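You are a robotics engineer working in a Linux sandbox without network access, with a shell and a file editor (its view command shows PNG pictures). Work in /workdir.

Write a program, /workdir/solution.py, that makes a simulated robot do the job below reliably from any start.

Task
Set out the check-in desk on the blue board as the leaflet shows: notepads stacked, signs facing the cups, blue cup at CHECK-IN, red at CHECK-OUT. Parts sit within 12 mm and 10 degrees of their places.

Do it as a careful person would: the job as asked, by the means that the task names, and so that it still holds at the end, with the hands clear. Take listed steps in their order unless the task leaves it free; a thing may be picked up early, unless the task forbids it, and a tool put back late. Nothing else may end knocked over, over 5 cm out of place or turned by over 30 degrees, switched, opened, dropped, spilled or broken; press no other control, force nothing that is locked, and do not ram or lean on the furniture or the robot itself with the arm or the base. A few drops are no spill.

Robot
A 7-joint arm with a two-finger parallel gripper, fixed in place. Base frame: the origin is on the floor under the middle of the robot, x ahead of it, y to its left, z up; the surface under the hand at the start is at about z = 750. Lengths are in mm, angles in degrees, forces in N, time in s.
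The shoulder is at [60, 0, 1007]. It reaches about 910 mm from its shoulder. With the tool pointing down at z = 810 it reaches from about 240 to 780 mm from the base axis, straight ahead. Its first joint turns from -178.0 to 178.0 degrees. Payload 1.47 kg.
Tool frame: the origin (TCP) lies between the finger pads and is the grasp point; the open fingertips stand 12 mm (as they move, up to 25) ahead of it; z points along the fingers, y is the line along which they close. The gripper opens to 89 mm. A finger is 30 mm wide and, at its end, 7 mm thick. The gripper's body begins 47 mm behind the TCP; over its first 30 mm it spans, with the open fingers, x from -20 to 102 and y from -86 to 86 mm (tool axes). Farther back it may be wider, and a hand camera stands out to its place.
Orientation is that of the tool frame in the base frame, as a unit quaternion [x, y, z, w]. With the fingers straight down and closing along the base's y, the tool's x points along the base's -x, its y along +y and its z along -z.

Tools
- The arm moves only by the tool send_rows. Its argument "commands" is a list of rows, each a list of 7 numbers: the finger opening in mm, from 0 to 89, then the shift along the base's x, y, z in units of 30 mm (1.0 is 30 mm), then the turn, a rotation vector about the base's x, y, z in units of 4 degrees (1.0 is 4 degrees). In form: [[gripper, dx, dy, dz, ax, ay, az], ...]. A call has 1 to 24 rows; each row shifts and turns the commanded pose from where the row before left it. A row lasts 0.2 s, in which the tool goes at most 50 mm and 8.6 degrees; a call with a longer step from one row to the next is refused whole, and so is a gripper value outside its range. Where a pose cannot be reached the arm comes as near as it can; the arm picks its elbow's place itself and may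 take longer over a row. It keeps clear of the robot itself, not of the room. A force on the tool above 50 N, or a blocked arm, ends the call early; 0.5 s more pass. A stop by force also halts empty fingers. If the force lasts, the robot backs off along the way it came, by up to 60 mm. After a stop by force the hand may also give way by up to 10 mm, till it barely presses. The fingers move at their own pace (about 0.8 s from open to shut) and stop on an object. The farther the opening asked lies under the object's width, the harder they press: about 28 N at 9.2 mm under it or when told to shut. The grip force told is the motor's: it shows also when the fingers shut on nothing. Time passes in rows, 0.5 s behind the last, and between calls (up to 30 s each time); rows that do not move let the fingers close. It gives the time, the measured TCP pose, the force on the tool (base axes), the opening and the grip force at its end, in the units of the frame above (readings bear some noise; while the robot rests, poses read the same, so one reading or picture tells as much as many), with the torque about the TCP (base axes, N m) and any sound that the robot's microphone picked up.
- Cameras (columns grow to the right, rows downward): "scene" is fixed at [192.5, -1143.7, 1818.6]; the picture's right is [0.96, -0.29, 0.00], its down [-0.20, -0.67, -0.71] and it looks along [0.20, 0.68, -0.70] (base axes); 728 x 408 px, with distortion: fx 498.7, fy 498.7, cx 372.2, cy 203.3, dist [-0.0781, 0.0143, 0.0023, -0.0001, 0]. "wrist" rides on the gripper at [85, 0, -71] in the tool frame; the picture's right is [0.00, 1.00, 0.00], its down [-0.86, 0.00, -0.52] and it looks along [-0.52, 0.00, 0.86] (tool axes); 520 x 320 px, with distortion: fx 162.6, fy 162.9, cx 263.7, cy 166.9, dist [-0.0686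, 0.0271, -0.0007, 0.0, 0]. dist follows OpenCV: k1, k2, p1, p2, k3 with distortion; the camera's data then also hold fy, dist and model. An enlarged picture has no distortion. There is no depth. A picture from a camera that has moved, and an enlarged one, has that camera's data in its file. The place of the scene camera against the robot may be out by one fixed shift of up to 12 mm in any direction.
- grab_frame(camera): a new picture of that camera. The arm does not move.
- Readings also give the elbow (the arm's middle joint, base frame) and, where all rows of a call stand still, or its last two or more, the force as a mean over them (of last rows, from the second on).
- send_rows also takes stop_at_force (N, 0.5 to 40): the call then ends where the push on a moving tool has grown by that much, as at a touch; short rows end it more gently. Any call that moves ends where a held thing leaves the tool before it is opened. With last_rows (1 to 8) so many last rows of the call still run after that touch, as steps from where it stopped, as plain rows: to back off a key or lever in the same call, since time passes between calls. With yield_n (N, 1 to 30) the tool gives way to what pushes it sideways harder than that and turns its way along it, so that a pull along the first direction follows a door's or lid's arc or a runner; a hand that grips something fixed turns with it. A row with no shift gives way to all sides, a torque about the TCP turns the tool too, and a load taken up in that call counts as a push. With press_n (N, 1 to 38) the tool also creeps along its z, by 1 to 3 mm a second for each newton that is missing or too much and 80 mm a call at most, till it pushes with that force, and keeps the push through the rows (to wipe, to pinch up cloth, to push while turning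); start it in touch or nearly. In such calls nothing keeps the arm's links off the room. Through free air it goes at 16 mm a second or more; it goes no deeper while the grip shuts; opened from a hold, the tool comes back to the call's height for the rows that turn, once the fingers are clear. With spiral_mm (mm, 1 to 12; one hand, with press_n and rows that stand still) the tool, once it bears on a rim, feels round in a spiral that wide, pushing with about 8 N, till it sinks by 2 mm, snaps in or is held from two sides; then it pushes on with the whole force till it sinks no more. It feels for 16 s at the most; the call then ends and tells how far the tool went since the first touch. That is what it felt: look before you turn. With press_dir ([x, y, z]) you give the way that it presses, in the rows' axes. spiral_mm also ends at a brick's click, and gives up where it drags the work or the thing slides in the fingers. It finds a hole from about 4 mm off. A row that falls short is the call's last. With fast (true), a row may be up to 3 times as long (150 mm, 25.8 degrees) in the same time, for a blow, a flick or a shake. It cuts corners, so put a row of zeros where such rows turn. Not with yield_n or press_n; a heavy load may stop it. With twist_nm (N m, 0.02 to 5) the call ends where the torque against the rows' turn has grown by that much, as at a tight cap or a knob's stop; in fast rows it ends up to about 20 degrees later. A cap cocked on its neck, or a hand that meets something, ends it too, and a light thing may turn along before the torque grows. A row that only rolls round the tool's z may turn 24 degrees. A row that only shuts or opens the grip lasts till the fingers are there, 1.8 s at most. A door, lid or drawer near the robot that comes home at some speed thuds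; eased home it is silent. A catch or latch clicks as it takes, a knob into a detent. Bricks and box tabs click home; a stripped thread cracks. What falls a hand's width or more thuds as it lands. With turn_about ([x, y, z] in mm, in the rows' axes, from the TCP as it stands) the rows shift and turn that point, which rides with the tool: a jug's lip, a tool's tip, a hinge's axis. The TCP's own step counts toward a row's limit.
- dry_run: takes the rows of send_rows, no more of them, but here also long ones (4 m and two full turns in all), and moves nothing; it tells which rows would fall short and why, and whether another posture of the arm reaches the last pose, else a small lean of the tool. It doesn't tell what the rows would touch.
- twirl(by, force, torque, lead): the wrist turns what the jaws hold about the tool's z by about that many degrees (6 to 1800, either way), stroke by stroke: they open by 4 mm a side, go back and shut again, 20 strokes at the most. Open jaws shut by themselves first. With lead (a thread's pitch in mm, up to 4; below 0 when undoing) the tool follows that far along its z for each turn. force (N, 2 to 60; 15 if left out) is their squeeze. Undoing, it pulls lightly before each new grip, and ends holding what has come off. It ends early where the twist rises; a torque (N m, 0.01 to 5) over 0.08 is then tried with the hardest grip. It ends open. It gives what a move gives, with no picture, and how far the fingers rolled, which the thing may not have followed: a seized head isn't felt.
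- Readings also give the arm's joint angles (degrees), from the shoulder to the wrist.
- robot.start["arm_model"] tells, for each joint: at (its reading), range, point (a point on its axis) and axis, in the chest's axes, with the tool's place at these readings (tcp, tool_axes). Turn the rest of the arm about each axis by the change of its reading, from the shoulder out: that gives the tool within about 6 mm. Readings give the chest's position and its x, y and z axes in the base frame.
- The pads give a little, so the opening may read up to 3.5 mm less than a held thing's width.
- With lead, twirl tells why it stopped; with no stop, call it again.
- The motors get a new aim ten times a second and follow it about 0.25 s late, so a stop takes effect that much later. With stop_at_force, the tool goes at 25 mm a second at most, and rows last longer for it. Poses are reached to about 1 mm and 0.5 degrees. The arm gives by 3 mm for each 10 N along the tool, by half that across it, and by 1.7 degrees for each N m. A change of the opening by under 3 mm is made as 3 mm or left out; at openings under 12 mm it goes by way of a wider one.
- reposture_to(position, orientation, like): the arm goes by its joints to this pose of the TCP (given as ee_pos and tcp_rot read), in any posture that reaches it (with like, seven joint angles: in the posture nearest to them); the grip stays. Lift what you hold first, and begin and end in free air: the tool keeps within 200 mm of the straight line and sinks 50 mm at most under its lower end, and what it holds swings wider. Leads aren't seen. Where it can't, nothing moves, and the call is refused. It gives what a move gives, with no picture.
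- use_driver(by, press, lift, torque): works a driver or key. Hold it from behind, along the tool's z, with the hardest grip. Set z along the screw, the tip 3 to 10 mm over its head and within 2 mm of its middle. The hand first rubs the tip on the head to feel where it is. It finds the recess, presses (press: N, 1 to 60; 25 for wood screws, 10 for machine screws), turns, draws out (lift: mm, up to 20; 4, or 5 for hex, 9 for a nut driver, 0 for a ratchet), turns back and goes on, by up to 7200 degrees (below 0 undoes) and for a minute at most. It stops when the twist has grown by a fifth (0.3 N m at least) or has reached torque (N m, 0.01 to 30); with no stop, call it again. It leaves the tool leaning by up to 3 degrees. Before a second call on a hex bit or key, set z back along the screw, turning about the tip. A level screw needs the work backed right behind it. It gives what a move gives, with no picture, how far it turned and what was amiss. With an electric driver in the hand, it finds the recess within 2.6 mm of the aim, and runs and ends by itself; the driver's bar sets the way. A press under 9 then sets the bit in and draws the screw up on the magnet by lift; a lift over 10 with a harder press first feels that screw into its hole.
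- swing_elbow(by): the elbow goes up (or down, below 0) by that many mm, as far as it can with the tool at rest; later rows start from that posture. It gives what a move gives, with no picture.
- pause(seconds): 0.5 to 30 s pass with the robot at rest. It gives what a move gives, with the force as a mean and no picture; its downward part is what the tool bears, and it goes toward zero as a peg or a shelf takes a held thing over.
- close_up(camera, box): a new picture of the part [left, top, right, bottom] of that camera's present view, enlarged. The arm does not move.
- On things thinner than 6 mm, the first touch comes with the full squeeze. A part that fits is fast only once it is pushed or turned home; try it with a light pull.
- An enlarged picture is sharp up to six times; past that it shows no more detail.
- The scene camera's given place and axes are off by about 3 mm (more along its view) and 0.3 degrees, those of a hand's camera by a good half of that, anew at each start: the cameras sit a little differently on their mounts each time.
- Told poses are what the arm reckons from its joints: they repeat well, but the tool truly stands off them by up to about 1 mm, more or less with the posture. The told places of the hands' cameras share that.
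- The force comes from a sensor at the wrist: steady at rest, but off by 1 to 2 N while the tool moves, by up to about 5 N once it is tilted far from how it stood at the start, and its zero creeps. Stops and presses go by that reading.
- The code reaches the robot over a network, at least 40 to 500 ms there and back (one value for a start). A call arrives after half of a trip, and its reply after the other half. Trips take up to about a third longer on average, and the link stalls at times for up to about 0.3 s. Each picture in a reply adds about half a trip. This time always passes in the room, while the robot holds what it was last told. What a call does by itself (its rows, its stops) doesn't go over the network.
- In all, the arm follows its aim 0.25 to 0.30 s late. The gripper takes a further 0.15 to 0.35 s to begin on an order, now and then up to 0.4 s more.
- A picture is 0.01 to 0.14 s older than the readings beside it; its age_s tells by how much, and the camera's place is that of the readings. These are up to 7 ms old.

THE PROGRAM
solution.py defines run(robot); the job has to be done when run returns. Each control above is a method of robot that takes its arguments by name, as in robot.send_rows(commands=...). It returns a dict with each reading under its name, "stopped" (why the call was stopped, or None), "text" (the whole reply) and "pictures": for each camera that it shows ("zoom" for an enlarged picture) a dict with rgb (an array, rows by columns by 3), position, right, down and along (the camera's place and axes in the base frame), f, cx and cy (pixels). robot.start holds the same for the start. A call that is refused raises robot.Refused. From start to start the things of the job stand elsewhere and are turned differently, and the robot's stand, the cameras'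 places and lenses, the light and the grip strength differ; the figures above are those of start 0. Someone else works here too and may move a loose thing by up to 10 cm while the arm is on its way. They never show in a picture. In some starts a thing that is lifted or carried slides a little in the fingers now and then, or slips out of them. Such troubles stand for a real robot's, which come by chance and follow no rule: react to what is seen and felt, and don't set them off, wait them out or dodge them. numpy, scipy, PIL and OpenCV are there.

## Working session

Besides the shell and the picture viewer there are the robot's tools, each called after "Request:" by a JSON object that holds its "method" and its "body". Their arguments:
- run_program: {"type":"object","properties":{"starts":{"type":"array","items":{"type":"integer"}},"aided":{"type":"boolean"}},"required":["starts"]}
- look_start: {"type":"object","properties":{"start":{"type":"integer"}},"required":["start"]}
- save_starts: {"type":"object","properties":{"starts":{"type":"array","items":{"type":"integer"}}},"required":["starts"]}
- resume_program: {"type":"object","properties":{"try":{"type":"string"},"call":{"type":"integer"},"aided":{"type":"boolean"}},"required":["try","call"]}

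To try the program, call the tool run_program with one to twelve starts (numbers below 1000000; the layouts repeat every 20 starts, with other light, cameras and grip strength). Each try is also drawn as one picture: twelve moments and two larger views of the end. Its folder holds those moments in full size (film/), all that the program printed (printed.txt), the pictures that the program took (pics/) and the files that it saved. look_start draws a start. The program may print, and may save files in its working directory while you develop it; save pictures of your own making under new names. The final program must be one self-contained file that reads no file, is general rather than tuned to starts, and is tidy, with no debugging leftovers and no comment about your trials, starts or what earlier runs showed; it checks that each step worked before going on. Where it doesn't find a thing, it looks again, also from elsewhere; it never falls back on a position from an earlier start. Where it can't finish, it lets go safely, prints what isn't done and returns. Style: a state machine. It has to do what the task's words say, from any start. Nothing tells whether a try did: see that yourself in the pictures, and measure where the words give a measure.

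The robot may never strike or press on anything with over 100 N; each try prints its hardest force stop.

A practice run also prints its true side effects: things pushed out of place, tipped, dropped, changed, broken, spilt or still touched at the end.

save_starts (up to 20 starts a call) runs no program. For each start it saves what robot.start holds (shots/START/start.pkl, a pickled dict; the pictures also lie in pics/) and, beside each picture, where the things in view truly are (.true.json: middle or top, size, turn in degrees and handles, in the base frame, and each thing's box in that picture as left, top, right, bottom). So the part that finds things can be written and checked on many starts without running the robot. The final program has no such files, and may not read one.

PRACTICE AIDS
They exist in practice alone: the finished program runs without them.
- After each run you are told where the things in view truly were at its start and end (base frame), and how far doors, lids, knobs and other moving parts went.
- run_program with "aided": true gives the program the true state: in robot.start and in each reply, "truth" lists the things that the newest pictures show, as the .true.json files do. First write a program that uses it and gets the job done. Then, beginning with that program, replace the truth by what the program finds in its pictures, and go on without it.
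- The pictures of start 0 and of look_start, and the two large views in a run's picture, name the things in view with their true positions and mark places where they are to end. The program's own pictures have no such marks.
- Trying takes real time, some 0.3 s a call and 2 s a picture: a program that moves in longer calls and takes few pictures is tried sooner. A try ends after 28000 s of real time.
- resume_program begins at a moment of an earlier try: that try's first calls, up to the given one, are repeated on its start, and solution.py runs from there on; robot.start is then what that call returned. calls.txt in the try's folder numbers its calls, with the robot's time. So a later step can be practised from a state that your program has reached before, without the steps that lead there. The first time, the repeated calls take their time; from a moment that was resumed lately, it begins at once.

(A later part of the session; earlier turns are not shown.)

```bash
cd /workdir && cat src/f_desk.py && cat dev/harness.py dev/drop.py dev/drop_all.py dev/lib2.py dev/sum.py
```

```text
# --------------------------------------------------------------------------
# What is where on the desk
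# --------------------------------------------------------------------------

CONVINCING, SURE = 0.3, 0.45
LEVELS = {"notepad": (PAD_REST, 0, RAIL_HEIGHT, RAIL_HEIGHT + PAD_THICKNESS), "sign": (SIGN_REST, 0)}
BEARERS = {"notepad": ("notepad rest", "rack", "notepad"), "cup": ("holder", "cup")}
TILTS = {"round": [(0, pitch) for pitch in (0, 25, 50, 75, 95)],   # roll and pitch in which fallen parts are looked for
         "eraser": list(itertools.product(range(-90, 91, 30), (-20, 0, 20))),
         "sign": list(itertools.product((-12, 0, 12), range(-50, 51, 25))),
         "notepad": list(itertools.product((-12, 0, 12), repeat=2))}
SLIDES = {"sign": [(0, y) for y in (-50, -25, 25, 50)], "eraser": [(-20, 0), (20, 0)]}   # lengthwise, where edges tell little
GOES_ON = {"upper notepad": "lower notepad", "blue cup": "CHECK-IN holder", "red cup": "CHECK-OUT holder"}


@dataclass(eq=False)
class Part:
    name: str
    kind: str
    place: np.ndarray          # the frame that the leaflet gives it
    origin: np.ndarray = None  # where it was first found
    frame: np.ndarray = None   # where it was last known to be
    located: bool = False      # whether that is believed to hold now
    searches: int = 0
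    tries: int = 0
    failed: tuple = ()         # its frame and the tool's in each try that went wrong

    @property
    def fallen(self):
        return self.frame is not None and bool(tilt_of(self.frame) > 3)

    def failures(self):
        """The tool's frames in the tries that failed with the part where it is now."""
        return [tool for frame, tool in self.failed if self.offset(frame)[0] < 15]

    def offset(self, frame):
        """Its distance and its angle from a frame."""
        move, spin = difference(frame, self.frame)
        if self.kind in ROUND:
            return np.linalg.norm(move), tilt_of(inverse(frame) @ self.frame)
        return np.linalg.norm(move), np.linalg.norm(spin)


class Desk:
    def __init__(self, board):
        self.board = board
        self.parts = [Part(name, kind, board @ shift(*place)) for name, kind, place in LEAFLET]
        self.fixtures = [("table", shift(0, 0, TABLE)), ("board", board), ("rack", board)]
        self.blue, self.red = self.part("blue cup"), self.part("red cup")
        self.nested = False

    def part(self, name):
        return next((part for part in self.parts if part.name == name), None)

    def moving_with(self, part):
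        return [self.blue, self.red] if self.nested and part is self.blue else [part]

    def look(self, part):
        if part.kind == "cup" and self.nested:
            return LOOKS["nested " + part.name]
        return LOOKS[part.name if part.name in LOOKS else part.kind]

    def note(self, part, frame):
        part.frame, part.located = frame, True
        if part.kind == "cup" and self.nested:
            other, rise = (self.red, NESTING) if part is self.blue else (self.blue, -NESTING)
            other.frame, other.located = frame @ shift(0, 0, rise), True
        if part.origin is None:
            part.origin = frame
            if part.kind + " rest" in SOLIDS:
                self.fixtures.append((part.kind + " rest", frame))

    def doubt(self, part):
        for doubted in [self.blue, self.red] if part.kind == "cup" else [part]:
            doubted.located = False

    def target(self, part):
        """Where to set the part down: a cup goes where its holder truly stands."""
        if part.kind == "cup":
            return flat(*self.part(GOES_ON[part.name]).frame[:2, 3], part.place[2, 3], yaw_of(part.place))
        return part.place

    def spare_spots(self, part):
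        """A few frames, far from other things, at which a part can be stood up."""
        spots = [other.origin[:3, 3] for other in self.parts if other.origin is not None and other.origin[2, 3] < TABLE + 3]
        spots += list(apply(self.board, list(itertools.product((-120, -50, 20), range(-200, 201, 100), [0]))))
        things = [o for o in self.obstacles(self.moving_with(part)) if o[0] not in GROUND]
        frames = [flat(*spot, yaw) for spot in spots for yaw in ([0] if part.kind in ROUND else range(0, 360, 45))]
        gaps = clearance(things, frames, hull_points(part.kind))
        return [frames[i] for i in np.argsort(-gaps)[:6 if part.kind in ROUND else 40] if gaps[i] > 20]

    def is_placed(self, part, distance=7.0, angle=5.0):
        if not part.located or (part is self.red and self.nested):
            return False
        return all(np.less(part.offset(part.place), (distance, angle)))

    def is_covered(self, part):
        """Whether the part that belongs on this one lay on it when last seen."""
        return any(GOES_ON.get(other.name) == part.name and other.frame is not None and part.frame is not None
                   and np.linalg.norm((other.frame - part.frame)[:3, 3]) < 15 for other in self.parts)

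    def obstacles(self, without=()):
        """The parts, the fixtures, and the room behind them all that is left to the leaflet."""
        back = max([320] + [apply(inverse(self.board), part.origin[:3, 3])[0] + 45 for part in self.parts
                            if part.kind in ROUND and part.origin is not None])
        return (self.fixtures + [("screen", self.board @ shift(back, 0, -BOARD_THICKNESS) @ turn("y", 27))]
                + [(part.kind, part.frame) for part in self.parts if part.frame is not None and part not in without])

    def around(self, part, frame):
        """The obstacles to the hand while it has the part in this frame; not what bears the part or lies in it."""
        hull = apply(frame, hull_points(part.kind)[:, :3])
        return [o for o in self.obstacles([part]) if o[0] not in BEARERS.get(part.kind, ()) or distance([o], hull).min() > 8]

    def in_front_of(self, part):
        """The pieces of other parts that may hide this one."""
        return [(piece, other.frame) for other in self.parts for piece in self.look(other)
                if other.located and other is not part and other.kind != "pot"
                and not (self.nested and other.kind == part.kind == "cup")]

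    def levels(self, kind, point):
        """The heights at which a part of this kind can stand over a point."""
        on_board = (np.abs(apply(inverse(self.board), point)[:2]) < (200, 270)).all()
        in_holder = kind == "cup" and any(part.kind == "holder" and part.located and np.linalg.norm(part.frame[:2, 3] - point[:2]) < 15
                                          for part in self.parts)
        pads = [part.frame[2, 3] + PAD_THICKNESS for part in self.parts if part.kind == "notepad" != kind and part.located
                and (np.abs(apply(inverse(part.frame), point)[:2]) < (PAD_DEPTH / 2, PAD_WIDTH / 2)).all()]
        ground = max(pads, default=TABLE + BOARD_THICKNESS * on_board + HOLDER_FLOOR * in_holder)
        return ground + np.array(LEVELS.get(kind, [0]))

    def is_vacant(self, part, frame):
        """Whether no other part stands where this one would. A cup may stand in a holder, a notepad lie on the other."""
        core = apply(frame, middle_of(self.look(part)))
        for other in self.parts:
            if other is part or not other.located or {other.kind, part.kind} == {"cup", "holder"}:
                continue
            if other.kind == part.kind == "notepad":
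                if (np.abs(frame - other.frame)[:3, 3] < (40, 40, 4)).all():
                    return False
            elif distance([(other.kind, other.frame)], core) < 3:
                return False
        return True

    def sight(self, part, views, frame, reach=12, play=None):
        tilted = tilt_of(frame) > 3
        swing = reach if play is LOOSE else 7 if tilted or part.kind not in ROUND else 0
        return fit(views, self.look(part), frame, reach, swing, self.in_front_of(part), play or (PROPPED if tilted else SEATED))

    def pin_down(self, part, views, guess):
        """The best sighting near a rough guess, standing level on what is there."""
        rough = self.sight(part, views, guess, play=LEVEL).frame
        levels = self.levels(part.kind, rough[:3, 3])
        best = self.sight(part, views, flat(*rough[:2, 3], levels[np.abs(levels - rough[2, 3]).argmin()], yaw_of(rough)), 8)
        if part.kind == "sign" and best.score > CONVINCING / 3:
            along = [self.sight(part, views, best.frame @ shift(0, y)) for y in (-40, -20, 20, 40)]
            best = max([best] + along, key=lambda sighting: sighting.score)
        return best

    def guesses(self, part, volume, poses, count, contrast=0.0):
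        places = itertools.islice(volume.places(self.look(part), poses, contrast), 300)
        return list(itertools.islice((T for T in places if self.is_vacant(part, T)), count))

    def search_standing(self, part, views, volume):
        """Sightings of a part that stands anywhere on the desk."""
        headings = [0] if part.kind in ROUND else range(0, 360, 10)
        poses = [flat(0, 0, TABLE + 2 + level, yaw) for level in LEVELS.get(part.kind, [0])[:2] for yaw in headings]
        found = []
        for guess in self.guesses(part, volume, poses, 25):
            found.append(self.pin_down(part, views, guess))
            if len(found) >= 5 and any(s.score > SURE and self.is_vacant(part, s.frame) for s in found):
                break
        return found

    def search_fallen(self, part, views):
        """Sightings of a part that lies in any way, and on anything, near where it was last."""
        look, poses = self.look(part), []
        corners = np.vstack([piece.corners for piece in look])
        for heading, (roll, pitch) in itertools.product(range(0, 360, 15), TILTS.get(part.kind, TILTS["round"])):
            T = turn("z", heading) @ turn("x", roll) @ turn("y", pitch) @ shift(*-middle_of(look))
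            if pitch or heading == 0 or part.kind not in ROUND:
                poses += [shift(0, 0, TABLE + level - apply(T, corners)[:, 2].min()) @ T for level in (3, 22, 41)]
        frames = self.guesses(part, ColourVolume(views, part.frame[:2, 3] - 220, part.frame[:2, 3] + 220), poses, 30, 0.2)
        for reach, kept, slides in ((16, 8, []), (12, 3, SLIDES.get(part.kind, [])), (10, 3, []), (6, 1, [])):
            sightings = [self.sight(part, views, T, reach, LOOSE) for T in frames]
            sightings = sorted((s for s in sightings if self.is_vacant(part, s.frame)), key=lambda s: -s.score)[:kept]
            DBG("  fallen", part.name, [(round(s.edges, 2), round(s.colours, 2), round(tilt_of(s.frame))) for s in sightings])
            frames = [s.frame @ shift(*slide) for s in sightings for slide in [(0, 0)] + slides]
        level = [self.pin_down(part, views, flat(*s.frame[:3, 3], yaw_of(s.frame))) for s in sightings if tilt_of(s.frame) < 10]
        return level + [replace(s, edges=0.9 * s.edges) for s in sightings]

    def locate(self, part, searches, needed):
        """Tries one search after another till one is sure, and notes the best sighting if it scores as needed."""
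        found = []
        for search in searches:
            for nested in (True, False) if part is self.blue and not self.red.located else (self.nested and part.kind != "cup",):
                self.nested = nested
                found += [(s, nested) for s in search(part) if self.is_vacant(part, s.frame)]
            if any(s.score > SURE for s, _ in found):
                break
        best, self.nested = max(found, key=lambda pair: pair[0].score, default=(None, self.nested))
        DBG("  found?", part.name, len(searches), best and (best.frame[:3, 3].round(1), round(yaw_of(best.frame), 1), round(best.edges, 2), round(best.colours, 2), round(best.coverage, 1), round(tilt_of(best.frame)), self.nested))
        if best and best.score > needed:
            self.note(part, best.frame)

    def find(self, views):
        """Looks for the parts that are not located: where they were, then standing anywhere, then fallen."""
        volume = cache(lambda: ColourVolume(views, *WORK_AREA))
        searches = [lambda part: [] if part.frame is None else [self.sight(part, views, part.frame)],
                    lambda part: self.search_standing(part, views, volume()),
                    lambda part: [] if part.frame is None else self.search_fallen(part, views)]
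        if not (self.red.located and self.blue.located):
            self.doubt(self.blue)
        for count, needed in ((1, SURE), (3, CONVINCING)):
            for part in self.parts:
                if not part.located:
                    self.locate(part, searches[:count], needed)


# ---- development harness (never in the final file) ----
import pickle,traceback,time as _time
np.set_printoptions(suppress=True,linewidth=220)
TNAME={'pen pot':'mesh pen pot','eraser':'whiteboard eraser','lower notepad':'yellow notepad','upper notepad':'yellow notepad','CHECK-IN sign':'check-in sign','CHECK-OUT sign':'check-out sign','CHECK-IN holder':'cup holder','CHECK-OUT holder':'cup holder','blue cup':'blue paper cup','red cup':'red paper cup','hand gel':'hand gel'}
H=dict(truth=[],log=[],job=None,state='')
def true_error(name,T):
    c=[t for ts in H['truth'][-20:][::-1] for t in ts if t['name']==TNAME[name]]
    if not c: return ''
    newest=[t for ts in H['truth'][-2:] for t in ts if t['name']==TNAME[name]]
    c=newest if newest and (name[-3:] not in('pad','der') or len({str(t['centre']) for t in newest})>1) else c
    t=min(c,key=lambda t:np.linalg.norm(np.r_[t['centre'][:2],t['foot_top_z'][0]]-T[:3,3]))
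    yaw=0 if name[-3:] in('pot','der','cup','gel') else wrap(yaw_of(T)-t['yaw']-90*(name!='eraser'))
    return f"ERR {np.r_[T[:3,3]-np.r_[t['centre'][:2],t['foot_top_z'][0]],yaw].round(1)}"+(f" tilt {t['tilt']}" if t['tilt'] else '')
def DBG(*a):
    if a[0]=='STATE':
        H['state']=f'{a[1]} {a[2]}';j=H['job']
        if j.desk and a[1] in('SEARCH','APPROACH'):
            with open('desks.pkl','ab') as f: pickle.dump(dict(tag=H['state'],n=H.get('n'),nested=j.desk.nested,fixtures=j.desk.fixtures,parts=[dict(p.__dict__) for p in j.desk.parts],q=j.arm.joints,tool=j.arm.pose),f)
    if a[0]=='  confirm': a=a[:2]+(a[2][:3,3].round(1),)+a[3:]+(H['state'].split()[0],true_error(a[1],a[2]))
    if a[0]=='  found?' and a[3]: a=a+(true_error(a[1],flat(*a[3][0],a[3][1])),)
    print(' '.join(str(x) for x in a).replace('np.float64','').replace('array',''))
def keep(e):
    with open('stream.pkl','ab') as f: pickle.dump(e,f)
class Proxy:
    def __init__(s,r): s.r=r;s.start=r.start;s.Refused=r.Refused
    def __getattr__(s,k):
        def f(**kw):
            out=(k=='send_rows' and 'SABOTAGE' in globals() and SABOTAGE(s.r,kw)) or getattr(s.r,k)(**kw)
            if k=='close_up':
                a=H['job'].arm;H['truth']=H['truth'][-30:]+[out.get('truth',[])];H['n']=H.get('n',0)+1
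                keep(dict(tag=H['state'],pic=out['pictures']['zoom'],truth=out.get('truth',[]),tool=a.pose,q=a.joints,width=a.width,time=a.reading['time'],cam=kw['camera']))
            return out
        return f
def run(robot):
    t0=_time.process_time();job=H['job']=Job(Proxy(robot))
    if 'PREPARE' in globals(): PREPARE(job)
    try: job.run()
    except Exception: print(traceback.format_exc())
    pickle.dump(dict(board=job.desk and job.desk.board,cams={k:(c.correction,c.white) for k,c in job.eyes.cameras.items()}),open('log.pkl','wb'))
    print('cpu',round(_time.process_time()-t0),'pictures',H.get('n'),'time',job.arm.reading['time'],'MB',__import__('resource').getrusage(0).ru_maxrss//1000)
    print(' '*2600)

# ---- practice only: let parts go during their first carry ----
DROP=dict(done=set(),left=None)
def PREPARE(job):
    rng=DROP['rng']=np.random.default_rng(int(job.robot.start['pictures']['scene']['rgb'].sum())%100000)
    DROP['names']=CHOOSE_DROPS(rng)
def SABOTAGE(robot,kw):
    job=H['job'];part=job.part
    if not H['state'].startswith('CARRY') or part.name in DROP['done'] or part.name not in DROP['names']: return None
    rows=kw['commands']
    if DROP['left'] is None:
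        if len(rows)<6 or max(abs(r[1])+abs(r[2]) for r in rows)<0.01: return None
        DROP['left']=int(DROP['rng'].uniform(0,1)*H['waylen'])
    if DROP['left']>=len(rows)-1 and len(rows)==24: DROP['left']=max(DROP['left']-24,0);return None
    k=min(DROP['left'],len(rows)-2);DROP['left']=None;DROP['done'].add(part.name)
    w=min(89,job.arm.width+(14 if part.kind!='notepad' else 40))
    k=min(k,19);rows=[r if i<k else [w]+r[1:] for i,r in enumerate(rows[:k+3])]
    out=robot.send_rows(commands=rows+[[w,0,0,0,0,0,0]]*2)
    if part.kind in('notepad','sign'):
        a=Rotation.from_quat(out['tcp_rot']).as_matrix()[:,2]*-0.7
        out=robot.send_rows(commands=[[w,*a.tolist(),0,0,0]]*2)
    robot.pause(seconds=2)
    tr=[t for c in('wrist','scene') for t in robot.grab_frame(camera=c).get('truth',[]) if t['name']==TNAME[part.name] or(part.name=='blue cup' and t['name']=='red paper cup')]
    out=dict(robot.send_rows(commands=[[job.arm.opening,0,0,0,0,0,0]]*4))
    print('DROPPED',part.name,out['ee_pos'],{str((t['name'][:3],t['centre'],t['tilt'],t['foot_top_z'])) for t in tr if np.linalg.norm(np.subtract(t['centre'],out['ee_pos'])[:2])<300})
    out['stopped']='let go on purpose';return out
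_lc=Planner.lowest_carry
def _lc2(*a):
    w=_lc(*a);H['waylen']=len(w) if w else 0;return w
Planner.lowest_carry=_lc2
def CHOOSE_DROPS(rng): return [n for n,k,_ in LEAFLET if k!='notepad']
from lib import *
def stream(run,name):
    out=[]
    with open(f'/workdir/runs/{run}/{name}.pkl','rb') as f:
        while f.peek(1): out.append(pickle.load(f))
    return out
def load(run):
    d=pickle.load(open(f'/workdir/runs/{run}/log.pkl','rb'))
    cams={k:Camera(*v) for k,v in d['cams'].items()}
    return d['log'] if 'log' in d else stream(run,'stream'),d['board'],cams
def vw(e,cams):
    b=[apply(e['tool'],x) for x in hand_bodies(e['width'])]
    if e['cam']=='scene': b+=arm_bodies(KIN,e['q'])
    return View(e['pic'],cams[e['cam']],b)
def rgb8(v,g=170): return np.clip(v.rgb/v.camera.white*g,0,255).astype(np.uint8)
def grid(ims,n,path='/workdir/dev/m.png',w=None):
    w=w or max(i.shape[1] for i in ims);ims=[cv2.resize(i,(w,int(i.shape[0]*w/i.shape[1]))) for i in ims];h=max(i.shape[0] for i in ims)
    ims=[np.pad(i,((0,h-i.shape[0]),(0,0),(0,0))) for i in ims]
    while len(ims)%n: ims.append(np.zeros_like(ims[0]))
    cv2.imwrite(path,np.vstack([np.hstack(ims[i:i+n]) for i in range(0,len(ims),n)])[...,::-1])
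def desks(run):
    B=pickle.load(open(f'/workdir/runs/{run}/log.pkl','rb'))['board'];out=[]
    for s in stream(run,'desks'):
        d=Desk(B);d.nested=s['nested'];d.fixtures=s['fixtures']
        for p,x in zip(d.parts,s['parts']): p.__dict__.update(x)
        out.append((s['tag'],d,s))
    return out
"""python3 sum.py 013 : one line per try"""
import sys,glob,re
for d in sorted(glob.glob(f'/workdir/runs/{sys.argv[1]}_*'),key=lambda d:int(d.split('start')[1])):
    t=open(d+'/printed.txt').read().splitlines();ev=[];cur=''
    for l in t:
        if l.startswith('STATE'):
            cur=' '.join(l.split()[2:-1])
            if l.split()[1]=='SEARCH': ev.append('S:'+cur)
        elif not l.startswith(' ') and not l.startswith('stopped'): ev.append((f'[{cur}] ' if ':' in l[:12] else '')+re.sub('; the commanded.*','',l)[:110])
    print(d.split('_')[-1],' | '.join(ev))
```

```bash
cd /workdir && cat src/c_see.py src/e_find.py
```

```text
# --------------------------------------------------------------------------
# How the parts look
# --------------------------------------------------------------------------

STEP, DARK_LINE, BRIGHT_LINE = 0, -1, 1
UP = (0, 0, 1)


def ring(radius, z, x=0.0, y=0.0):
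    a = np.radians(np.arange(0, 361, 10))
    return np.stack([x + radius * np.cos(a), y + radius * np.sin(a), np.full_like(a, z)], 1)


def oblong(x0, x1, y0, y1, z):
    return np.array([(x0, y0, z), (x1, y0, z), (x1, y1, z), (x0, y1, z), (x0, y0, z)], float)


def lathe(*profile):
    return np.vstack([ring(radius, z)[:-1] for radius, z in profile])


def extrusion(half_width, *profile):
    return np.array([(x, y, z) for x, z in profile for y in (-half_width, half_width)], float)


def strokes(starts, ends, normals, others, sort, spacing=5.0):
    """Samples along segments, as rows: point, direction, the normals on both sides, sort and length."""
    lengths = np.linalg.norm(ends - starts, axis=1)
    counts = np.ceil(lengths / spacing).astype(int)
    i = np.repeat(np.arange(len(starts)), counts)
    t = np.concatenate([(np.arange(n) + 0.5) / n for n in counts])[:, None]
    return np.column_stack([starts[i] + t * (ends - starts)[i], (ends - starts)[i] / lengths[i, None],
                            normals[i], others[i], np.full(len(i), sort), (lengths / counts)[i]])


def mark(points, normal, sort, spacing=5.0):
    """A line on a surface; without a normal it runs round the part's axis."""
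    points = np.asarray(points, float)
    normals = (points[1:] + points[:-1]) * [1, 1, 0] if normal is None else np.tile(normal, (len(points) - 1, 1))
    normals = normals / np.linalg.norm(normals, axis=1, keepdims=True)
    return strokes(points[:-1], points[1:], normals, normals, sort, spacing)


class Piece:
    """A convex piece of a part: its edges, the marks on it and the colours of spots on its faces."""

    def __init__(self, corners, paint, marks=(), outline=1.0):
        hull = ConvexHull(corners)
        self.corners = corners[hull.vertices]
        self.planes = np.unique(hull.equations.round(4), axis=0)
        normals = hull.equations[:, :3]
        face, k = np.nonzero(hull.neighbors > np.arange(len(normals))[:, None])
        other = hull.neighbors[face, k]
        starts, ends = (corners[hull.simplices[face, (k + i) % 3]] for i in (1, 2))
        bent = ((normals[face] * normals[other]).sum(1) < 0.9999) & (np.linalg.norm(ends - starts, axis=1) > 0.9)
        self.edges = strokes(starts[bent], ends[bent], normals[face[bent]], normals[other[bent]], STEP)
        self.edges[:, 13] *= outline
        self.marks = np.vstack([np.zeros((0, 14)), *marks])
        triangles = corners[hull.simplices]
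        areas = np.linalg.norm(np.cross(triangles[:, 1] - triangles[:, 0], triangles[:, 2] - triangles[:, 0]), axis=1)
        random = np.random.default_rng(0)
        chosen = random.choice(len(areas), 700, p=areas / areas.sum())
        spots = (random.dirichlet([1, 1, 1], len(chosen))[..., None] * triangles[chosen]).sum(1)
        colours = np.array([paint(*spot, *normal) or "" for spot, normal in zip(spots, normals[chosen])])
        self.spots, self.normals, self.colours = (a[colours != ""] for a in (spots, normals[chosen], colours))

    def lines(self, eye):
        """The samples of edges and marks that show from the eye."""
        def facing(rows, column):
            sight = eye - rows[:, :3]
            return (rows[:, column:column + 3] * sight).sum(1) / np.linalg.norm(sight, axis=1)

        outline = (facing(self.edges, 6) > 0) != (facing(self.edges, 9) > 0)
        return np.vstack([self.edges[outline], self.marks[facing(self.marks, 6) > 0.2]])

    def hides(self, eye, points):
        """Which points lie behind this piece as seen from the eye."""
        height = points @ self.planes[:, :3].T + self.planes[:, 3] + 0.2
        rate = (eye - points) @ self.planes[:, :3].T + 1e-9
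        crossing = -height / rate
        return np.where(rate < 0, crossing, 0).max(1, initial=0.01) < np.where(rate > 0, crossing, 1).min(1)


GLYPHS = {
    "C": [[(.92, .9), (.55, 1), (.15, .82), (0, .45), (.15, .12), (.55, 0), (1, .15)]],
    "H": [[(0, 0), (0, 1)], [(1, 0), (1, 1)], [(.1, .52), (.9, .52)]],
    "E": [[(1, 1), (0, 1), (0, 0), (1, 0)], [(.1, .52), (.8, .52)]],
    "K": [[(0, 0), (0, 1)], [(.9, 1), (.2, .52), (1, 0)]],
    "-": [[(0, .42), (1, .42)]],
    "I": [[(0, 0), (0, 1)]],
    "N": [[(0, 0), (0, 1), (1, 0), (1, 1)]],
    "O": [[(.5, 1), (.15, .85), (0, .5), (.15, .15), (.5, 0), (.85, .15), (1, .5), (.85, .85), (.5, 1)]],
    "U": [[(0, 1), (0, .3), (.2, .03), (.5, 0), (.85, .2), (1, .6), (1, 1)]],
    "T": [[(0, 1), (1, 1)], [(.5, 0), (.5, .9)]],
}


def sign_look(text, ink, spans, low, high):
    """A folded card; the letters stand between `low` and `high` on its face, each over its span."""
    face = shift(-SIGN_DEPTH / 2) @ turn("y", SIGN_LEAN)
    front = -face[:3, 0]
    letters = [mark(apply(face, [(0, -left - u * (right - left), low + v * (high - low)) for u, v in stroke]), front, DARK_LINE, 4)
               for letter, (left, right) in zip(text, spans) for stroke in GLYPHS[letter]]

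    def paint(x, y, z, nx, ny, nz):
        beyond = max(abs(z / face[2, 2] - (low + high) / 2) - (high - low) / 2, abs(y) - 70)
        return "white" if nz < 0 or beyond > 9 else ink if beyond < -2 else None

    def plate(length):
        return extrusion(SIGN_WIDTH / 2, (0, 0), (0, length), (0.7, length), (0.7, 0))

    return [Piece(apply(face, plate(SIGN_FACE)), paint, letters, outline=0.4),
            Piece(apply(shift(SIGN_DEPTH / 2) @ turn("y", -90), plate(SIGN_DEPTH)), lambda x, *spot: "white" if x > 0 else None,
                  outline=0.4)]


def cup_look(colour, foot, rim):
    """A cup, or one cup in another."""
    return [Piece(lathe((23.5, foot), (33.6, foot + 78)), lambda x, y, z, *normal: colour if foot < z < foot + 72 else None),
            Piece(lathe((35.8, foot + 78.5), (35.8, rim), (35, rim + 0.8)), lambda *spot: None,
                  [mark(ring(34.75, rim - 0.3), UP, BRIGHT_LINE), mark(ring(33.5, rim), UP, STEP)])]


def eraser_paint(x, y, z, nx, ny, nz):
    return "dark" if (nz > 0.9 and -50 < x < -30 and 4 < abs(y) < 20) or nz < -0.9 else "red" if z > 7 and x > -22 else None


def gel_paint(x, y, z, nx, ny, nz):
    return "white" if 19 < z < 45 else "green" if 0 < z < 11 or 53 < z < 81 else None


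def holder_paint(x, y, z, nx, ny, nz):
    return "dull" if nz > 0.9 else "grey"


def notepad_paint(x, y, z, nx, ny, nz):
    return None if nz < 0.9 else "yellow" if y < 86 else "red" if y > 93 else None


LOOKS = {
    "pot": [Piece(lathe((39, 0), (45.5, 97), (45.5, 100)), lambda *spot: None, [mark(ring(43, 98.5), UP, DARK_LINE)], 0.5),
            Piece(lathe((38, 0), (38, 2)), lambda *spot: "black", outline=0.5)],
    "eraser": [Piece(extrusion(26, (-68, 3), (-69, 21), (-55, 33), (-25, 38), (28, 38), (69, 33), (69, 3)), eraser_paint,
                     [mark([(-26, -22, 38), (-26, 22, 38)], UP, STEP), mark([(-28, 0, 37), (-55, 0, 31)], UP, BRIGHT_LINE)])],
    "notepad": [Piece(extrusion(PAD_WIDTH / 2, *itertools.product((-PAD_DEPTH / 2, PAD_DEPTH / 2), (0, PAD_THICKNESS))), notepad_paint,
                      [mark([(-PAD_DEPTH / 2, 90, PAD_THICKNESS), (PAD_DEPTH / 2, 90, PAD_THICKNESS)], UP, STEP)])],
    "CHECK-IN sign": sign_look("CHECK-IN", "dark ink", [(-70.5, -52), (-47.5, -32.5), (-26, -13), (-10.5, 8), (13, 27.5), (30, 40),
                                            (45.7, 45.7), (53.7, 69.3)], 17.8, 38.7),
    "CHECK-OUT sign": sign_look("CHECK-OUT", "red ink", [(-71.2, -56.7), (-52.2, -41), (-35.5, -24), (-22.5, -7), (-3, 8.5), (10.2, 19.2),
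                                              (22.7, 38.7), (43, 55), (57.5, 72)], 19, 35.5),
    "holder": [Piece(lathe((27.5, 0), (30, 31)), holder_paint, [mark(ring(28.3, 31), UP, STEP)])],
    "blue cup": cup_look("blue", 0, 80),
    "red cup": cup_look("red", 0, 80),
    "nested blue cup": cup_look("blue", 0, 80 + NESTING),
    "nested red cup": cup_look("blue", -NESTING, 80),
    "gel": [Piece(lathe((19, 0), (20.5, 3), (20.5, 73), (18.5, 78), (13, 82)), gel_paint,
                  [mark(ring(20.7, z), None, STEP) for z in (15, 49)]),
            Piece(lathe((12.3, 82), (12.3, 104)), lambda x, y, z, *normal: "white" if z < 104 else None,
                  [mark(ring(12, 104), UP, STEP)])],
}


BOARD_LINES = np.vstack(
    [mark(ring(radius, 0, x, y), UP, BRIGHT_LINE, 9) for x, y, radius in (
        (115, 200, 45), (-140, 150, 32), (-140, -150, 32), (-140, 0, 25))]
    + [mark(oblong(x - a, x + a, y - b, y + b, 0), UP, BRIGHT_LINE, 9) for x, y, a, b in (
        (115, -200, 74, 30), (-50, 150, 38, 107), (-50, -150, 38, 107))]
    + [mark(oblong(-200, 200, -270, 270, -1.5), UP, STEP, 18)])
WORK_AREA = (170, -800), (920, 650)
SEATED, LEVEL, PROPPED, LOOSE = (0.3, 0.1), (3, 0.1), (1.5, 1.5), (10, 10)   # by how much a part's height and tilt are in doubt
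MOUNT_PLAY = {"wrist": np.array([1.5, 1.5, 1.5, 0.15, 0.15, 0.15]), "scene": np.array([8, 8, 8, 0.35, 0.35, 0.35])}


def balance(views, camera):
    """Takes the paler spots in front of the robot for white; most of them are the desk's top."""
    points = np.array(list(itertools.product(range(230, 800, 12), range(-450, 350, 12), [TABLE])))
    seen = np.vstack([view.rgb[view.index(points)][view.shows(points)] for view in views if view.camera is camera])
    paleness = seen.min(1)
    camera.white = np.median(seen[paleness > np.percentile(paleness, 50)], 0)


def align_board(views, board, reach, swing):
    traces = [trace for trace in (trace_lines(view, board, BOARD_LINES, reach + 5 * swing) for view in views) if trace]
    if not traces:
        return board, 0.0
    trials = trial_moves(reach, swing)
    scores = best_trial(traces, [pose_rates(trace, board) for trace in traces], trials, reach / 6)
    return board @ small_move(trials[scores.argmax()]), scores.max()


def calibrate(views, board, cameras):
    """Fits the board's pose and the cameras' mounts to the printed outlines."""
    apparent, _ = align_board([view for view in views if view.camera is cameras["scene"]], board, 24, 0)
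    scene = next(view for view in views if view.camera is cameras["scene"])
    mounts = {"wrist": np.zeros(6), "scene": np.r_[(board - apparent)[:3, 3] @ scene.told[:3, :3], 0, 0, 0]}
    spread = np.r_[50, 50, 0.01, 0.01, 0.01, 20, MOUNT_PLAY["wrist"], MOUNT_PLAY["scene"]]
    for blurs in ((5, 4, 3, 2), (2.5, 2, 1.5, 1), (1, 1, 1)):
        for name, camera in cameras.items():
            camera.correction = small_move(mounts[name])
        traces = [trace for trace in (trace_lines(view, board, BOARD_LINES, 2 * blurs[0]) for view in views) if trace]
        rates = []
        for trace in traces:
            view = trace.view
            mount = 10 * trace.rates([view.project(trace.points, view.frame @ small_move(0.1 * unit)) for unit in np.eye(6)])
            rates.append(np.hstack([pose_rates(trace, board)] + [mount * (view.camera is cameras[name]) for name in mounts]))
        change, share = settle(traces, rates, np.zeros(18), spread, blurs, np.r_[np.zeros(6), mounts["wrist"], mounts["scene"]])
        board = board @ small_move(change[:6])
        mounts = {"wrist": mounts["wrist"] + change[6:12], "scene": mounts["scene"] + change[12:]}
    for name, camera in cameras.items():
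        camera.correction = small_move(mounts[name])
    DBG("  calibrated", board[:3, 3].round(1), round(yaw_of(board), 2), mounts["wrist"].round(2), mounts["scene"].round(2), round(share, 2))
    return board, share


@dataclass
class Sighting:
    frame: np.ndarray
    edges: float      # the share of the part's lines that the pictures show in that pose
    colours: float    # the same for its colours
    coverage: float   # how much of the part is in sight, summed over the views

    @property
    def score(self):
        return self.edges * self.colours


def middle_of(look):
    corners = np.vstack([piece.corners for piece in look])
    return (corners.min(0) + corners.max(0)) / 2


def trace_part(view, look, T, reach, others):
    """The traces of a part's lines in a view, and the share of those lines that is in sight."""
    eye = apply(inverse(T), view.frame[:3, 3])
    lines = [piece.lines(eye) for piece in look]
    length = sum(rows[:, 13].sum() for rows in lines)
    if look is not LOOKS["pot"]:
        for piece in look:
            lines = [rows if piece is own else rows[~piece.hides(eye, rows[:, :3])] for own, rows in zip(look, lines)]
    trace = trace_lines(view, T, np.vstack(lines), reach, others)
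    return trace, trace.length / length if trace else 0.0


def colour_share(views, look, T, others):
    """How well the spots on a part have their colours."""
    sums, counts = {}, {}
    for view, piece in itertools.product(views, look):
        sight = apply(inverse(T), view.frame[:3, 3]) - piece.spots
        facing = (sight * piece.normals).sum(1) / np.linalg.norm(sight, axis=1)
        spots = apply(T, piece.spots)
        weight = np.clip(facing - 0.15, 0, None) * view.shows(spots, others + [(own, T) for own in look if own is not piece and look is not LOOKS["pot"]])
        found = view.colours[view.index(spots)] / 255
        for colour in set(piece.colours):
            some = piece.colours == colour
            sums[colour] = sums.get(colour, 0) + weight[some] @ found[some, COLOURS.index(colour)]
            counts[colour] = counts.get(colour, 0) + weight[some].sum()
    shares = {colour: (sums[colour] + 1.5) / (counts[colour] + 2) for colour in sums}
    weights = [np.sqrt(counts[colour]) + 1e-3 for colour in shares]
    return float(np.exp(np.average(np.log(list(shares.values())), weights=weights)))


def fit(views, look, T, reach, swing, others=(), play=SEATED):
    """The pose near T in which a part's lines lie best on the pictures. `play` lets its height and tilt change."""
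    others = [(piece, frame) for piece, frame in others if np.linalg.norm((frame - T)[:3, 3]) < 250]
    size = max(np.linalg.norm(piece.corners - middle_of(look), axis=1).max() for piece in look)
    spread = np.array([30, 30, play[0], play[1], play[1], 20 if swing else 0.01])
    for wide in (True, False):
        pivot = shift(*apply(T, middle_of(look)))
        traced = [trace_part(view, look, T, reach + size * np.radians(swing) * 0.7 if wide else 4, others) for view in views]
        traces = [trace for trace, _ in traced if trace]
        if not traces:
            return Sighting(T, 0.0, 0.0, 0.0)
        views, rates = [trace.view for trace in traces], [pose_rates(trace, pivot) for trace in traces]
        change = np.zeros(6)
        if wide and play is LOOSE:
            change = tumble(traces, rates, reach, swing)
        elif wide:
            trials = trial_moves(reach, swing)
            change = trials[best_trial(traces, rates, trials, reach / 6).argmax()]
        change, share = settle(traces, rates, change, spread, (2.5, 1.8, 1.2) if wide else (1.5, 1.2, 1.0, 1.0))
        T = pivot @ small_move(change) @ inverse(pivot) @ T
    return Sighting(T, share, colour_share(views, look, T, others), sum(share for _, share in traced))


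class ColourVolume:
    """For a grid of points over the desk, the colours that the views show there on average."""
    CELL, LAYER, LAYERS = 5.0, 12.0, 12

    def __init__(self, views, low, high):
        self.low = np.array([*low, TABLE + 4.0])
        axes = [np.arange(a, b, self.CELL) for a, b in zip(low, high)] + [self.low[2] + self.LAYER * np.arange(self.LAYERS)]
        points = np.stack(np.meshgrid(*axes, indexing="ij"), -1).astype(np.float32)
        total, count = np.zeros(points.shape[:3] + (len(COLOURS),), np.uint16), np.zeros(points.shape[:3], np.float32)
        for view in views:
            index = view.index(points)
            shown = view.unhidden[index]
            total[shown] += view.colours[index[0][shown], index[1][shown]]
            count += shown
        self.maps = np.ascontiguousarray((total / (255 * (count[..., None] + 0.2))).transpose(3, 2, 0, 1), np.float32)
        self.padded = np.pad(self.maps, ((0, 0), (0, 0), (32, 32), (32, 32)))

    def mean(self, colour, points):
        """For each place on the grid, the mean of a colour over the points laid round it."""
        _, _, rows, columns = self.maps.shape
        cells = (points[:, :2] / self.CELL).round().astype(int) + 32
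        layers = np.clip(((points[:, 2] - self.low[2]) / self.LAYER).round(), 0, self.LAYERS - 1).astype(int)
        maps = self.padded[COLOURS.index(colour)]
        return sum(maps[k, i:i + rows, j:j + columns] for (i, j), k in zip(cells, layers)) / len(points)

    def places(self, look, poses, contrast):
        """The frames, of the given poses shifted over the desk, in which the colours suit the part; the best first.

        `contrast` is the bonus for a white part that has no white round it."""
        spots, normals, colours = (np.concatenate([getattr(piece, key) for piece in look]) for key in ("spots", "normals", "colours"))
        corners = np.vstack([piece.corners for piece in look])
        headings = ring(1, 0)[:-1:2]
        scores = np.zeros((len(poses), *self.maps.shape[2:]), np.float32)
        for score, T in zip(scores, poses):
            shown = (normals @ T[:3, :3].T)[:, 2] > -0.3
            groups = {colour: apply(T, spots[shown & (colours == colour)]) for colour in set(colours[shown])}
            if groups:
                main = min(groups, key=lambda colour: (colour in ("white", "dark"), -len(groups[colour])))
                weights = np.sqrt([len(points) for points in groups.values()])
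                inside = np.average([np.log(self.mean(colour, points[::len(points) // 30 + 1]) + 0.05) for colour, points in groups.items()], 0, weights)
                outline = apply(T, corners)
                around = outline[(outline @ headings.T).argmax(0)] * [1, 1, 0] + 14 * headings + [0, 0, groups[main][:, 2].mean()]
                score[:] = np.exp(inside) - 0.6 * self.mean(main, around) + contrast * ("white" in groups) * (1 - self.mean("white", around))
        shapes = np.array([apply(T, [(0, 0, 0), (0, 0, 50), (50, 0, 0)]) for T in poses])
        while scores.max() > 0.15:
            k, i, j = np.unravel_index(scores.argmax(), scores.shape)
            yield shift(*(self.low[:2] + self.CELL * np.array([i, j]))) @ poses[k]
            alike = np.linalg.norm(shapes - shapes[k], axis=2).max(1) < 24
            scores[alike, max(i - 4, 0):i + 5, max(j - 4, 0):j + 5] = 0


def find_board(views, cameras):
    """The board's frame, or None. Calibrates the cameras on the way."""
    for camera in cameras.values():
        balance(views, camera)
    volume = ColourVolume(views, *WORK_AREA)
    mask = cv2.morphologyEx((volume.maps[COLOURS.index("board"), 0] > 0.4).astype(np.uint8), cv2.MORPH_OPEN, np.ones((3, 3)))
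    count, labels = cv2.connectedComponents(cv2.morphologyEx(mask, cv2.MORPH_CLOSE, np.ones((7, 7))))
    if count < 2:
        return None
    cells = np.argwhere(labels == np.bincount(labels[labels > 0]).argmax())
    middle, sides, angle = cv2.minAreaRect((volume.low[:2] + volume.CELL * cells).astype(np.float32))
    guess = flat(*middle, TABLE + BOARD_THICKNESS, angle + 90 * (sides[0] > sides[1]))
    close = [view for view in views if view.camera is cameras["wrist"]]
    board, _ = max((align_board(close, guess @ turn("z", half), 18, 3) for half in (0, 180)), key=lambda found: found[1])
    board, share = calibrate(views, board, cameras)
    return board if share > 0.3 else None
```

```bash
cd /workdir && cat src/d_view.py; ls runs | tail -30; ls runs/018* | head -30
```

```text
# --------------------------------------------------------------------------
# Pictures
# --------------------------------------------------------------------------


def small_move(change):
    """The frame for a shift (mm) and a rotation vector (degrees)."""
    T = shift(*change[:3])
    T[:3, :3] = Rotation.from_rotvec(change[3:], degrees=True).as_matrix()
    return T


def ramp(value, zero, one):
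    return np.clip((value - zero) / (one - zero), 0, 1)


COLOURS = ("red", "yellow", "green", "blue", "board", "black", "dark", "grey", "dull", "white", "red ink", "dark ink")


def colour_maps(rgb):
    """How far each pixel has each of the COLOURS; the desk's top has the value 1 in the picture."""
    r, g, b = np.moveaxis(rgb, -1, 0)
    most, value = rgb.max(-1) + 0.08, rgb.mean(-1)
    blue = ramp((b - np.maximum(r, g)) / most, 0.21, 0.29)
    paper = cv2.morphologyEx(rgb, cv2.MORPH_CLOSE, np.ones((7, 7), np.uint8))
    neutral, plain = (ramp((image.max(-1) - image.min(-1)) / (image.max(-1) + 0.08), 0.26, 0.16) for image in (rgb, paper))
    depth = 1 - rgb / (paper + 1e-3)
    written = ramp(depth[..., 1], 0.05, 0.16) * ramp(paper[..., 1], 0.25, 0.4) * plain * ramp(g - b, 0.1, 0.05)
    ink = ramp(cv2.GaussianBlur(written, (0, 0), 3), 0.03, 0.2)
    lit = 0.4 + 0.6 * ramp(cv2.GaussianBlur(paper[..., 1], (0, 0), 2), 0.5, 0.65)
    depth = cv2.GaussianBlur(depth * written[..., None], (0, 0), 3)
    redness = ramp(depth[..., 0] / (depth[..., 1] + 1e-4), 0.88, 0.72)
    return np.dstack([
        ramp((r - np.maximum(g, b)) / most, 0.26, 0.42),
        ramp((np.minimum(r, g) - b) / most, 0.38, 0.55),
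        ramp((g - np.maximum(r, b)) / most, 0.07, 0.18),
        blue,
        ramp((b - r) / most, 0.12, 0.22) * ramp((b - g) / most, 0.02, 0.08) * (1 - blue),
        ramp(most, 0.5, 0.36),
        ramp(value, 0.5, 0.33),
        neutral * ramp(value, 0.75, 0.55) * ramp(value, 0.08, 0.24),
        neutral * ramp(value, 0.75, 0.55),
        neutral * ramp(value, 0.2, 0.4) * (1 - 0.5 * ink),
        ink * lit * redness,
        ink * lit * (1 - redness)])


@dataclass
class Camera:
    """What has been learnt about a camera: how it truly sits, and the colour that it gives to white."""
    correction: np.ndarray
    white: np.ndarray


class View:
    """A picture, with the parts of the robot that may be in the way."""

    def __init__(self, picture, camera, robot_parts):
        self.camera, self.robot_parts = camera, robot_parts
        self.rgb = cv2.GaussianBlur(picture["rgb"].astype(np.float32), (0, 0), 0.7)
        self.size = np.array(self.rgb.shape[1::-1])
        self.told = shift(*picture["position"])
        self.told[:3, :3] = Rotation.from_matrix(np.array([picture[k] for k in ("right", "down", "along")]).T).as_matrix()
        self.focal = np.array([picture["f"], picture.get("fy", picture["f"])])
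        self.centre = np.array([picture["cx"], picture["cy"]]) - 0.5
        self.distortion = picture.get("dist", np.zeros(5))

    @property
    def frame(self):
        return self.told @ self.camera.correction

    @cached_property
    def colours(self):
        return (255 * colour_maps(self.rgb / self.camera.white)).astype(np.uint8)

    @cached_property
    def contrast(self):
        return np.log(self.rgb / self.camera.white + 0.25)

    @cached_property
    def unhidden(self):
        mask = np.pad(np.ones(self.size[::-1] - 6, np.uint8), 3)
        for corners in self.robot_parts:
            if ((corners - self.told[:3, 3]) @ self.told[:3, 2] > 0).any():
                cv2.fillConvexPoly(mask, cv2.convexHull(np.clip(self.project(corners), -9000, 9000).astype(np.int32)), 0)
        return mask > 0

    def project(self, points, frame=None):
        frame = self.frame if frame is None else frame
        local = (points - frame[:3, 3]) @ frame[:3, :3]
        depth = np.maximum(local[..., 2], 0.05 * np.abs(local[..., :2]).max(-1) + 1)
        x, y = local[..., 0] / depth, local[..., 1] / depth
        k1, k2, p1, p2, _ = self.distortion
        r2 = x * x + y * y
        gain = 1 + (k1 + k2 * np.minimum(r2, 6)) * np.minimum(r2, 6) + 2 * (p1 * y + p2 * x)
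        return np.stack([x * gain + p2 * r2, y * gain + p1 * r2], -1) * self.focal + self.centre

    def index(self, points):
        """The rows and columns at which the points show."""
        pixels = np.clip(self.project(points) + 0.5, 0, self.size - 1).astype(int)
        return pixels[..., 1], pixels[..., 0]

    def shows(self, points, pieces=()):
        """Which points lie in the picture, hidden neither by the robot nor by the pieces, given with their frames."""
        shown = self.unhidden[self.index(points)]
        for piece, T in pieces:
            back = inverse(T)
            shown[shown] = ~piece.hides(apply(back, self.frame[:3, 3]), apply(back, points[shown]))
        return shown


class Traces:
    """What one view shows across each sample of a part's lines."""
    HALF = 40

    def __init__(self, view, points, directions, sorts, lengths, reach):
        self.view, self.points, self.length = view, points, lengths.sum()
        self.pixels = view.project(points)
        along = view.project(points + directions) - self.pixels
        stretch = np.linalg.norm(along, axis=1) + 1e-6
        along /= stretch[:, None]
        self.across = along[:, ::-1] * [1, -1]
        self.scale = view.focal[0] / np.linalg.norm(points - view.frame[:3, 3], axis=1)
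        self.weight = lengths * np.minimum(stretch / self.scale, 1) * np.minimum(self.scale, 1)
        self.pitch = np.clip((reach * self.scale + 4) / self.HALF, 0.35, 2.0)
        offsets = np.arange(-self.HALF, self.HALF + 1) * self.pitch[:, None]
        grid = self.pixels[:, None] + offsets[..., None] * self.across[:, None]
        gap = np.where(sorts == STEP, np.maximum(1, 0.5 * self.scale), 1.3 + 2.2 * self.scale)[:, None, None]
        left, right, back, ahead, middle = (
            cv2.remap(view.contrast, (grid + gap * side[:, None]).astype(np.float32), None, cv2.INTER_LINEAR, borderMode=cv2.BORDER_REPLICATE)
            for side in (-self.across, self.across, -along, along, 0 * along))
        change, drift = (np.linalg.norm(d + 1.5 * (d - d.mean(-1, keepdims=True)), axis=-1) for d in (right - left, ahead - back))
        ridge = np.minimum(*(sorts[:, None] * (middle - side).mean(-1) for side in (left, right)))
        response = np.where(sorts[:, None] == STEP, change - 0.7 * drift, 3 * ridge)
        before, peak, after = response[:, :-2], response[:, 1:-1], response[:, 2:]
        is_peak = (peak > before) & (peak >= after) & (peak > 0.03)
        strength = is_peak * (1 - 0.1 / (np.maximum(peak, 0.03) + 0.07))
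        place = offsets[:, 1:-1] + self.pitch[:, None] * (after - before) / np.where(is_peak, 2 * (2 * peak - before - after), np.inf)
        best = np.argsort(-strength, 1)[:, :6]
        self.strengths, self.places = (np.take_along_axis(a, best, 1) for a in (strength, place))

    def rates(self, moved_pixels):
        """How far each sample moves across its line for each of the trial moves."""
        return np.stack([((pixels - self.pixels) * self.across).sum(1) for pixels in moved_pixels], 1)


def hand_bodies(opening):
    """The fingers and the front of the palm as convex bodies in the tool frame, a little too large."""
    tip, half = fingertip(opening), opening / 2
    knuckle_y = np.interp(opening, [4, 25, 50, 89], [54, 63, 73, 86])
    knuckle_z = np.interp(opening, [4, 25, 50, 89], [-39, -42, -52, -70])
    pad = extrusion(17, (half - 2, tip + 2), (half + 9, tip + 2), (half + 17, tip - 9), (half + 17, tip - 44), (half - 2, tip - 44))
    link = extrusion(14, (half - 2, tip - 40), (half + 24, tip - 34), (knuckle_y + 4, knuckle_z + 4), (knuckle_y + 4, knuckle_z - 20), (0, -55))
    palm = extrusion(27, (-54, -45), (54, -45), (54, -85), (-54, -85))
    return [body[:, [1, 0, 2]] * [1, side, 1] for body, side in ((pad, 1), (pad, -1), (link, 1), (link, -1), (palm, 1))]


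def rod(a, b, radius):
    corners = radius * np.array([c for c in itertools.product((-1, 0, 1), repeat=3) if np.abs(c).sum() == 2]) * 0.8
    return np.vstack([a + corners, b + corners])


def arm_bodies(model, q):
    """The arm's links, the camera's bracket and the mast as convex bodies."""
    tool, points, axes = (a[0] for a in model.forward(np.array([q])))

    def knuckle(point, axis, half_width):
        return rod(point - half_width * axis, point + half_width * axis, 62)

    chain = [knuckle(model.shoulder - [0, 0, 267], axes[0], 0), knuckle(model.shoulder, axes[0], 0),
             knuckle(model.shoulder, axes[1], 75), knuckle(points[3], axes[3], 65),
             knuckle(points[4] - 290 * axes[4], axes[3], 50), knuckle(points[4], axes[5], 40),
             knuckle(apply(tool, WRIST_IN_TOOL), axes[6], 0), knuckle(apply(tool, (0, 0, -95)), axes[6], 0)]
    return ([np.vstack(pair) for pair in zip(chain, chain[1:])]
            + [rod(apply(tool, (20, 0, -130)), apply(tool, CAMERA_IN_TOOL), 28), rod(*MAST, 32)])


def best_trial(traces, rates, trials, blur):
    """For each trial move, the share of the lines that it lays on something in the pictures."""
    total = np.zeros(len(trials))
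    for trace, rate in zip(traces, rates):
        offsets = np.arange(-trace.HALF - 1, trace.HALF + 2) * trace.pitch[:, None]
        width = np.maximum(blur * trace.scale, 0.8)[:, None, None]
        table = (trace.strengths[:, None] * np.exp(-0.5 * ((offsets[..., None] - trace.places[:, None]) / width) ** 2)).max(2)
        table = (table * trace.weight[:, None]).astype(np.float32)
        index = ((rate / trace.pitch[:, None]).astype(np.float32) @ trials.T.astype(np.float32) + trace.HALF + 1.5)
        total += np.take_along_axis(table, np.clip(index, 0, 2 * trace.HALF + 2).astype(np.int32), 1).sum(0)
    return total / sum(trace.weight.sum() for trace in traces)


def settle(traces, rates, change, spread, blurs=(2.5, 1.8, 1.2, 1.0, 1.0), known=0.0):
    """Least squares on the nearest edges. Gives the move, and the share of the lines that the pictures show."""
    strengths, places, scale, weight = (np.concatenate([getattr(trace, key) for trace in traces])
                                        for key in ("strengths", "places", "scale", "weight"))
    rates, rows = np.vstack(rates), np.arange(len(scale))
    for blur in blurs:
        width = np.maximum(blur * scale, 0.8)
        fits = strengths * np.exp(-0.5 * ((places - (rates @ change)[:, None]) / width[:, None]) ** 2)
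        nearest = fits.argmax(1)
        trust = fits[rows, nearest] * weight / width ** 2 / 10
        change = np.linalg.solve((rates.T * trust) @ rates + np.diag(spread ** -2.0),
                                 (rates.T * trust) @ places[rows, nearest] - known / spread ** 2)
    return change, fits[rows, nearest] @ weight / weight.sum()


def trace_lines(view, T, lines, reach, in_front=()):
    points = apply(T, lines[:, :3])
    shown = view.shows(points, in_front)
    if shown.sum() < 4:
        return None
    return Traces(view, points[shown], lines[shown, 3:6] @ T[:3, :3].T, lines[shown, 12], lines[shown, 13], reach)


def pose_rates(trace, T):
    """Rates for shifts along and turns about the axes of the frame T."""
    return trace.rates([trace.view.project(apply(T @ small_move(0.1 * unit) @ inverse(T), trace.points)) for unit in np.eye(6)]) * 10


def trial_moves(reach, swing, n=6):
    steps = np.linspace(-1, 1, 2 * n + 1)
    return np.array(list(itertools.product(reach * steps, reach * steps, [0], [0], [0], swing * steps if swing else [0])))


def tumble(traces, rates, reach, swing):
    """The best move in all six ways, found by drawing trials ever closer round the best so far."""
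    random, best, spread = np.random.default_rng(0), np.zeros(6), np.repeat([reach, swing], 3) / 2
    for share in (1, 0.5, 0.25):
        trials = best + share * spread * np.vstack([np.zeros(6), random.normal(size=(500, 6))])
        best = trials[best_trial(traces, rates, trials, max(share * reach / 4, 1.5)).argmax()]
    return best
014_start62
014_start63
014_start64
014_start65
014_start66
014_start67
014_start68
014_start69
015_start70
015_start71
015_start72
015_start73
015_start74
015_start75
015_start76
015_start77
016_start71
017_start71
018_start78
018_start79
018_start80
018_start81
018_start82
018_start83
018_start84
018_start85
018_start86
018_start87
018_start91
018_start92
runs/018_start78:
calls.txt
desks.pkl
film
film.png
log.pkl
pics
printed.txt
solution.py
stream.pkl

runs/018_start79:
calls.txt
desks.pkl
film
film.png
log.pkl
pics
printed.txt
solution.py
stream.pkl

runs/018_start80:
calls.txt
desks.pkl
film
film.png
log.pkl
pics
printed.txt
```

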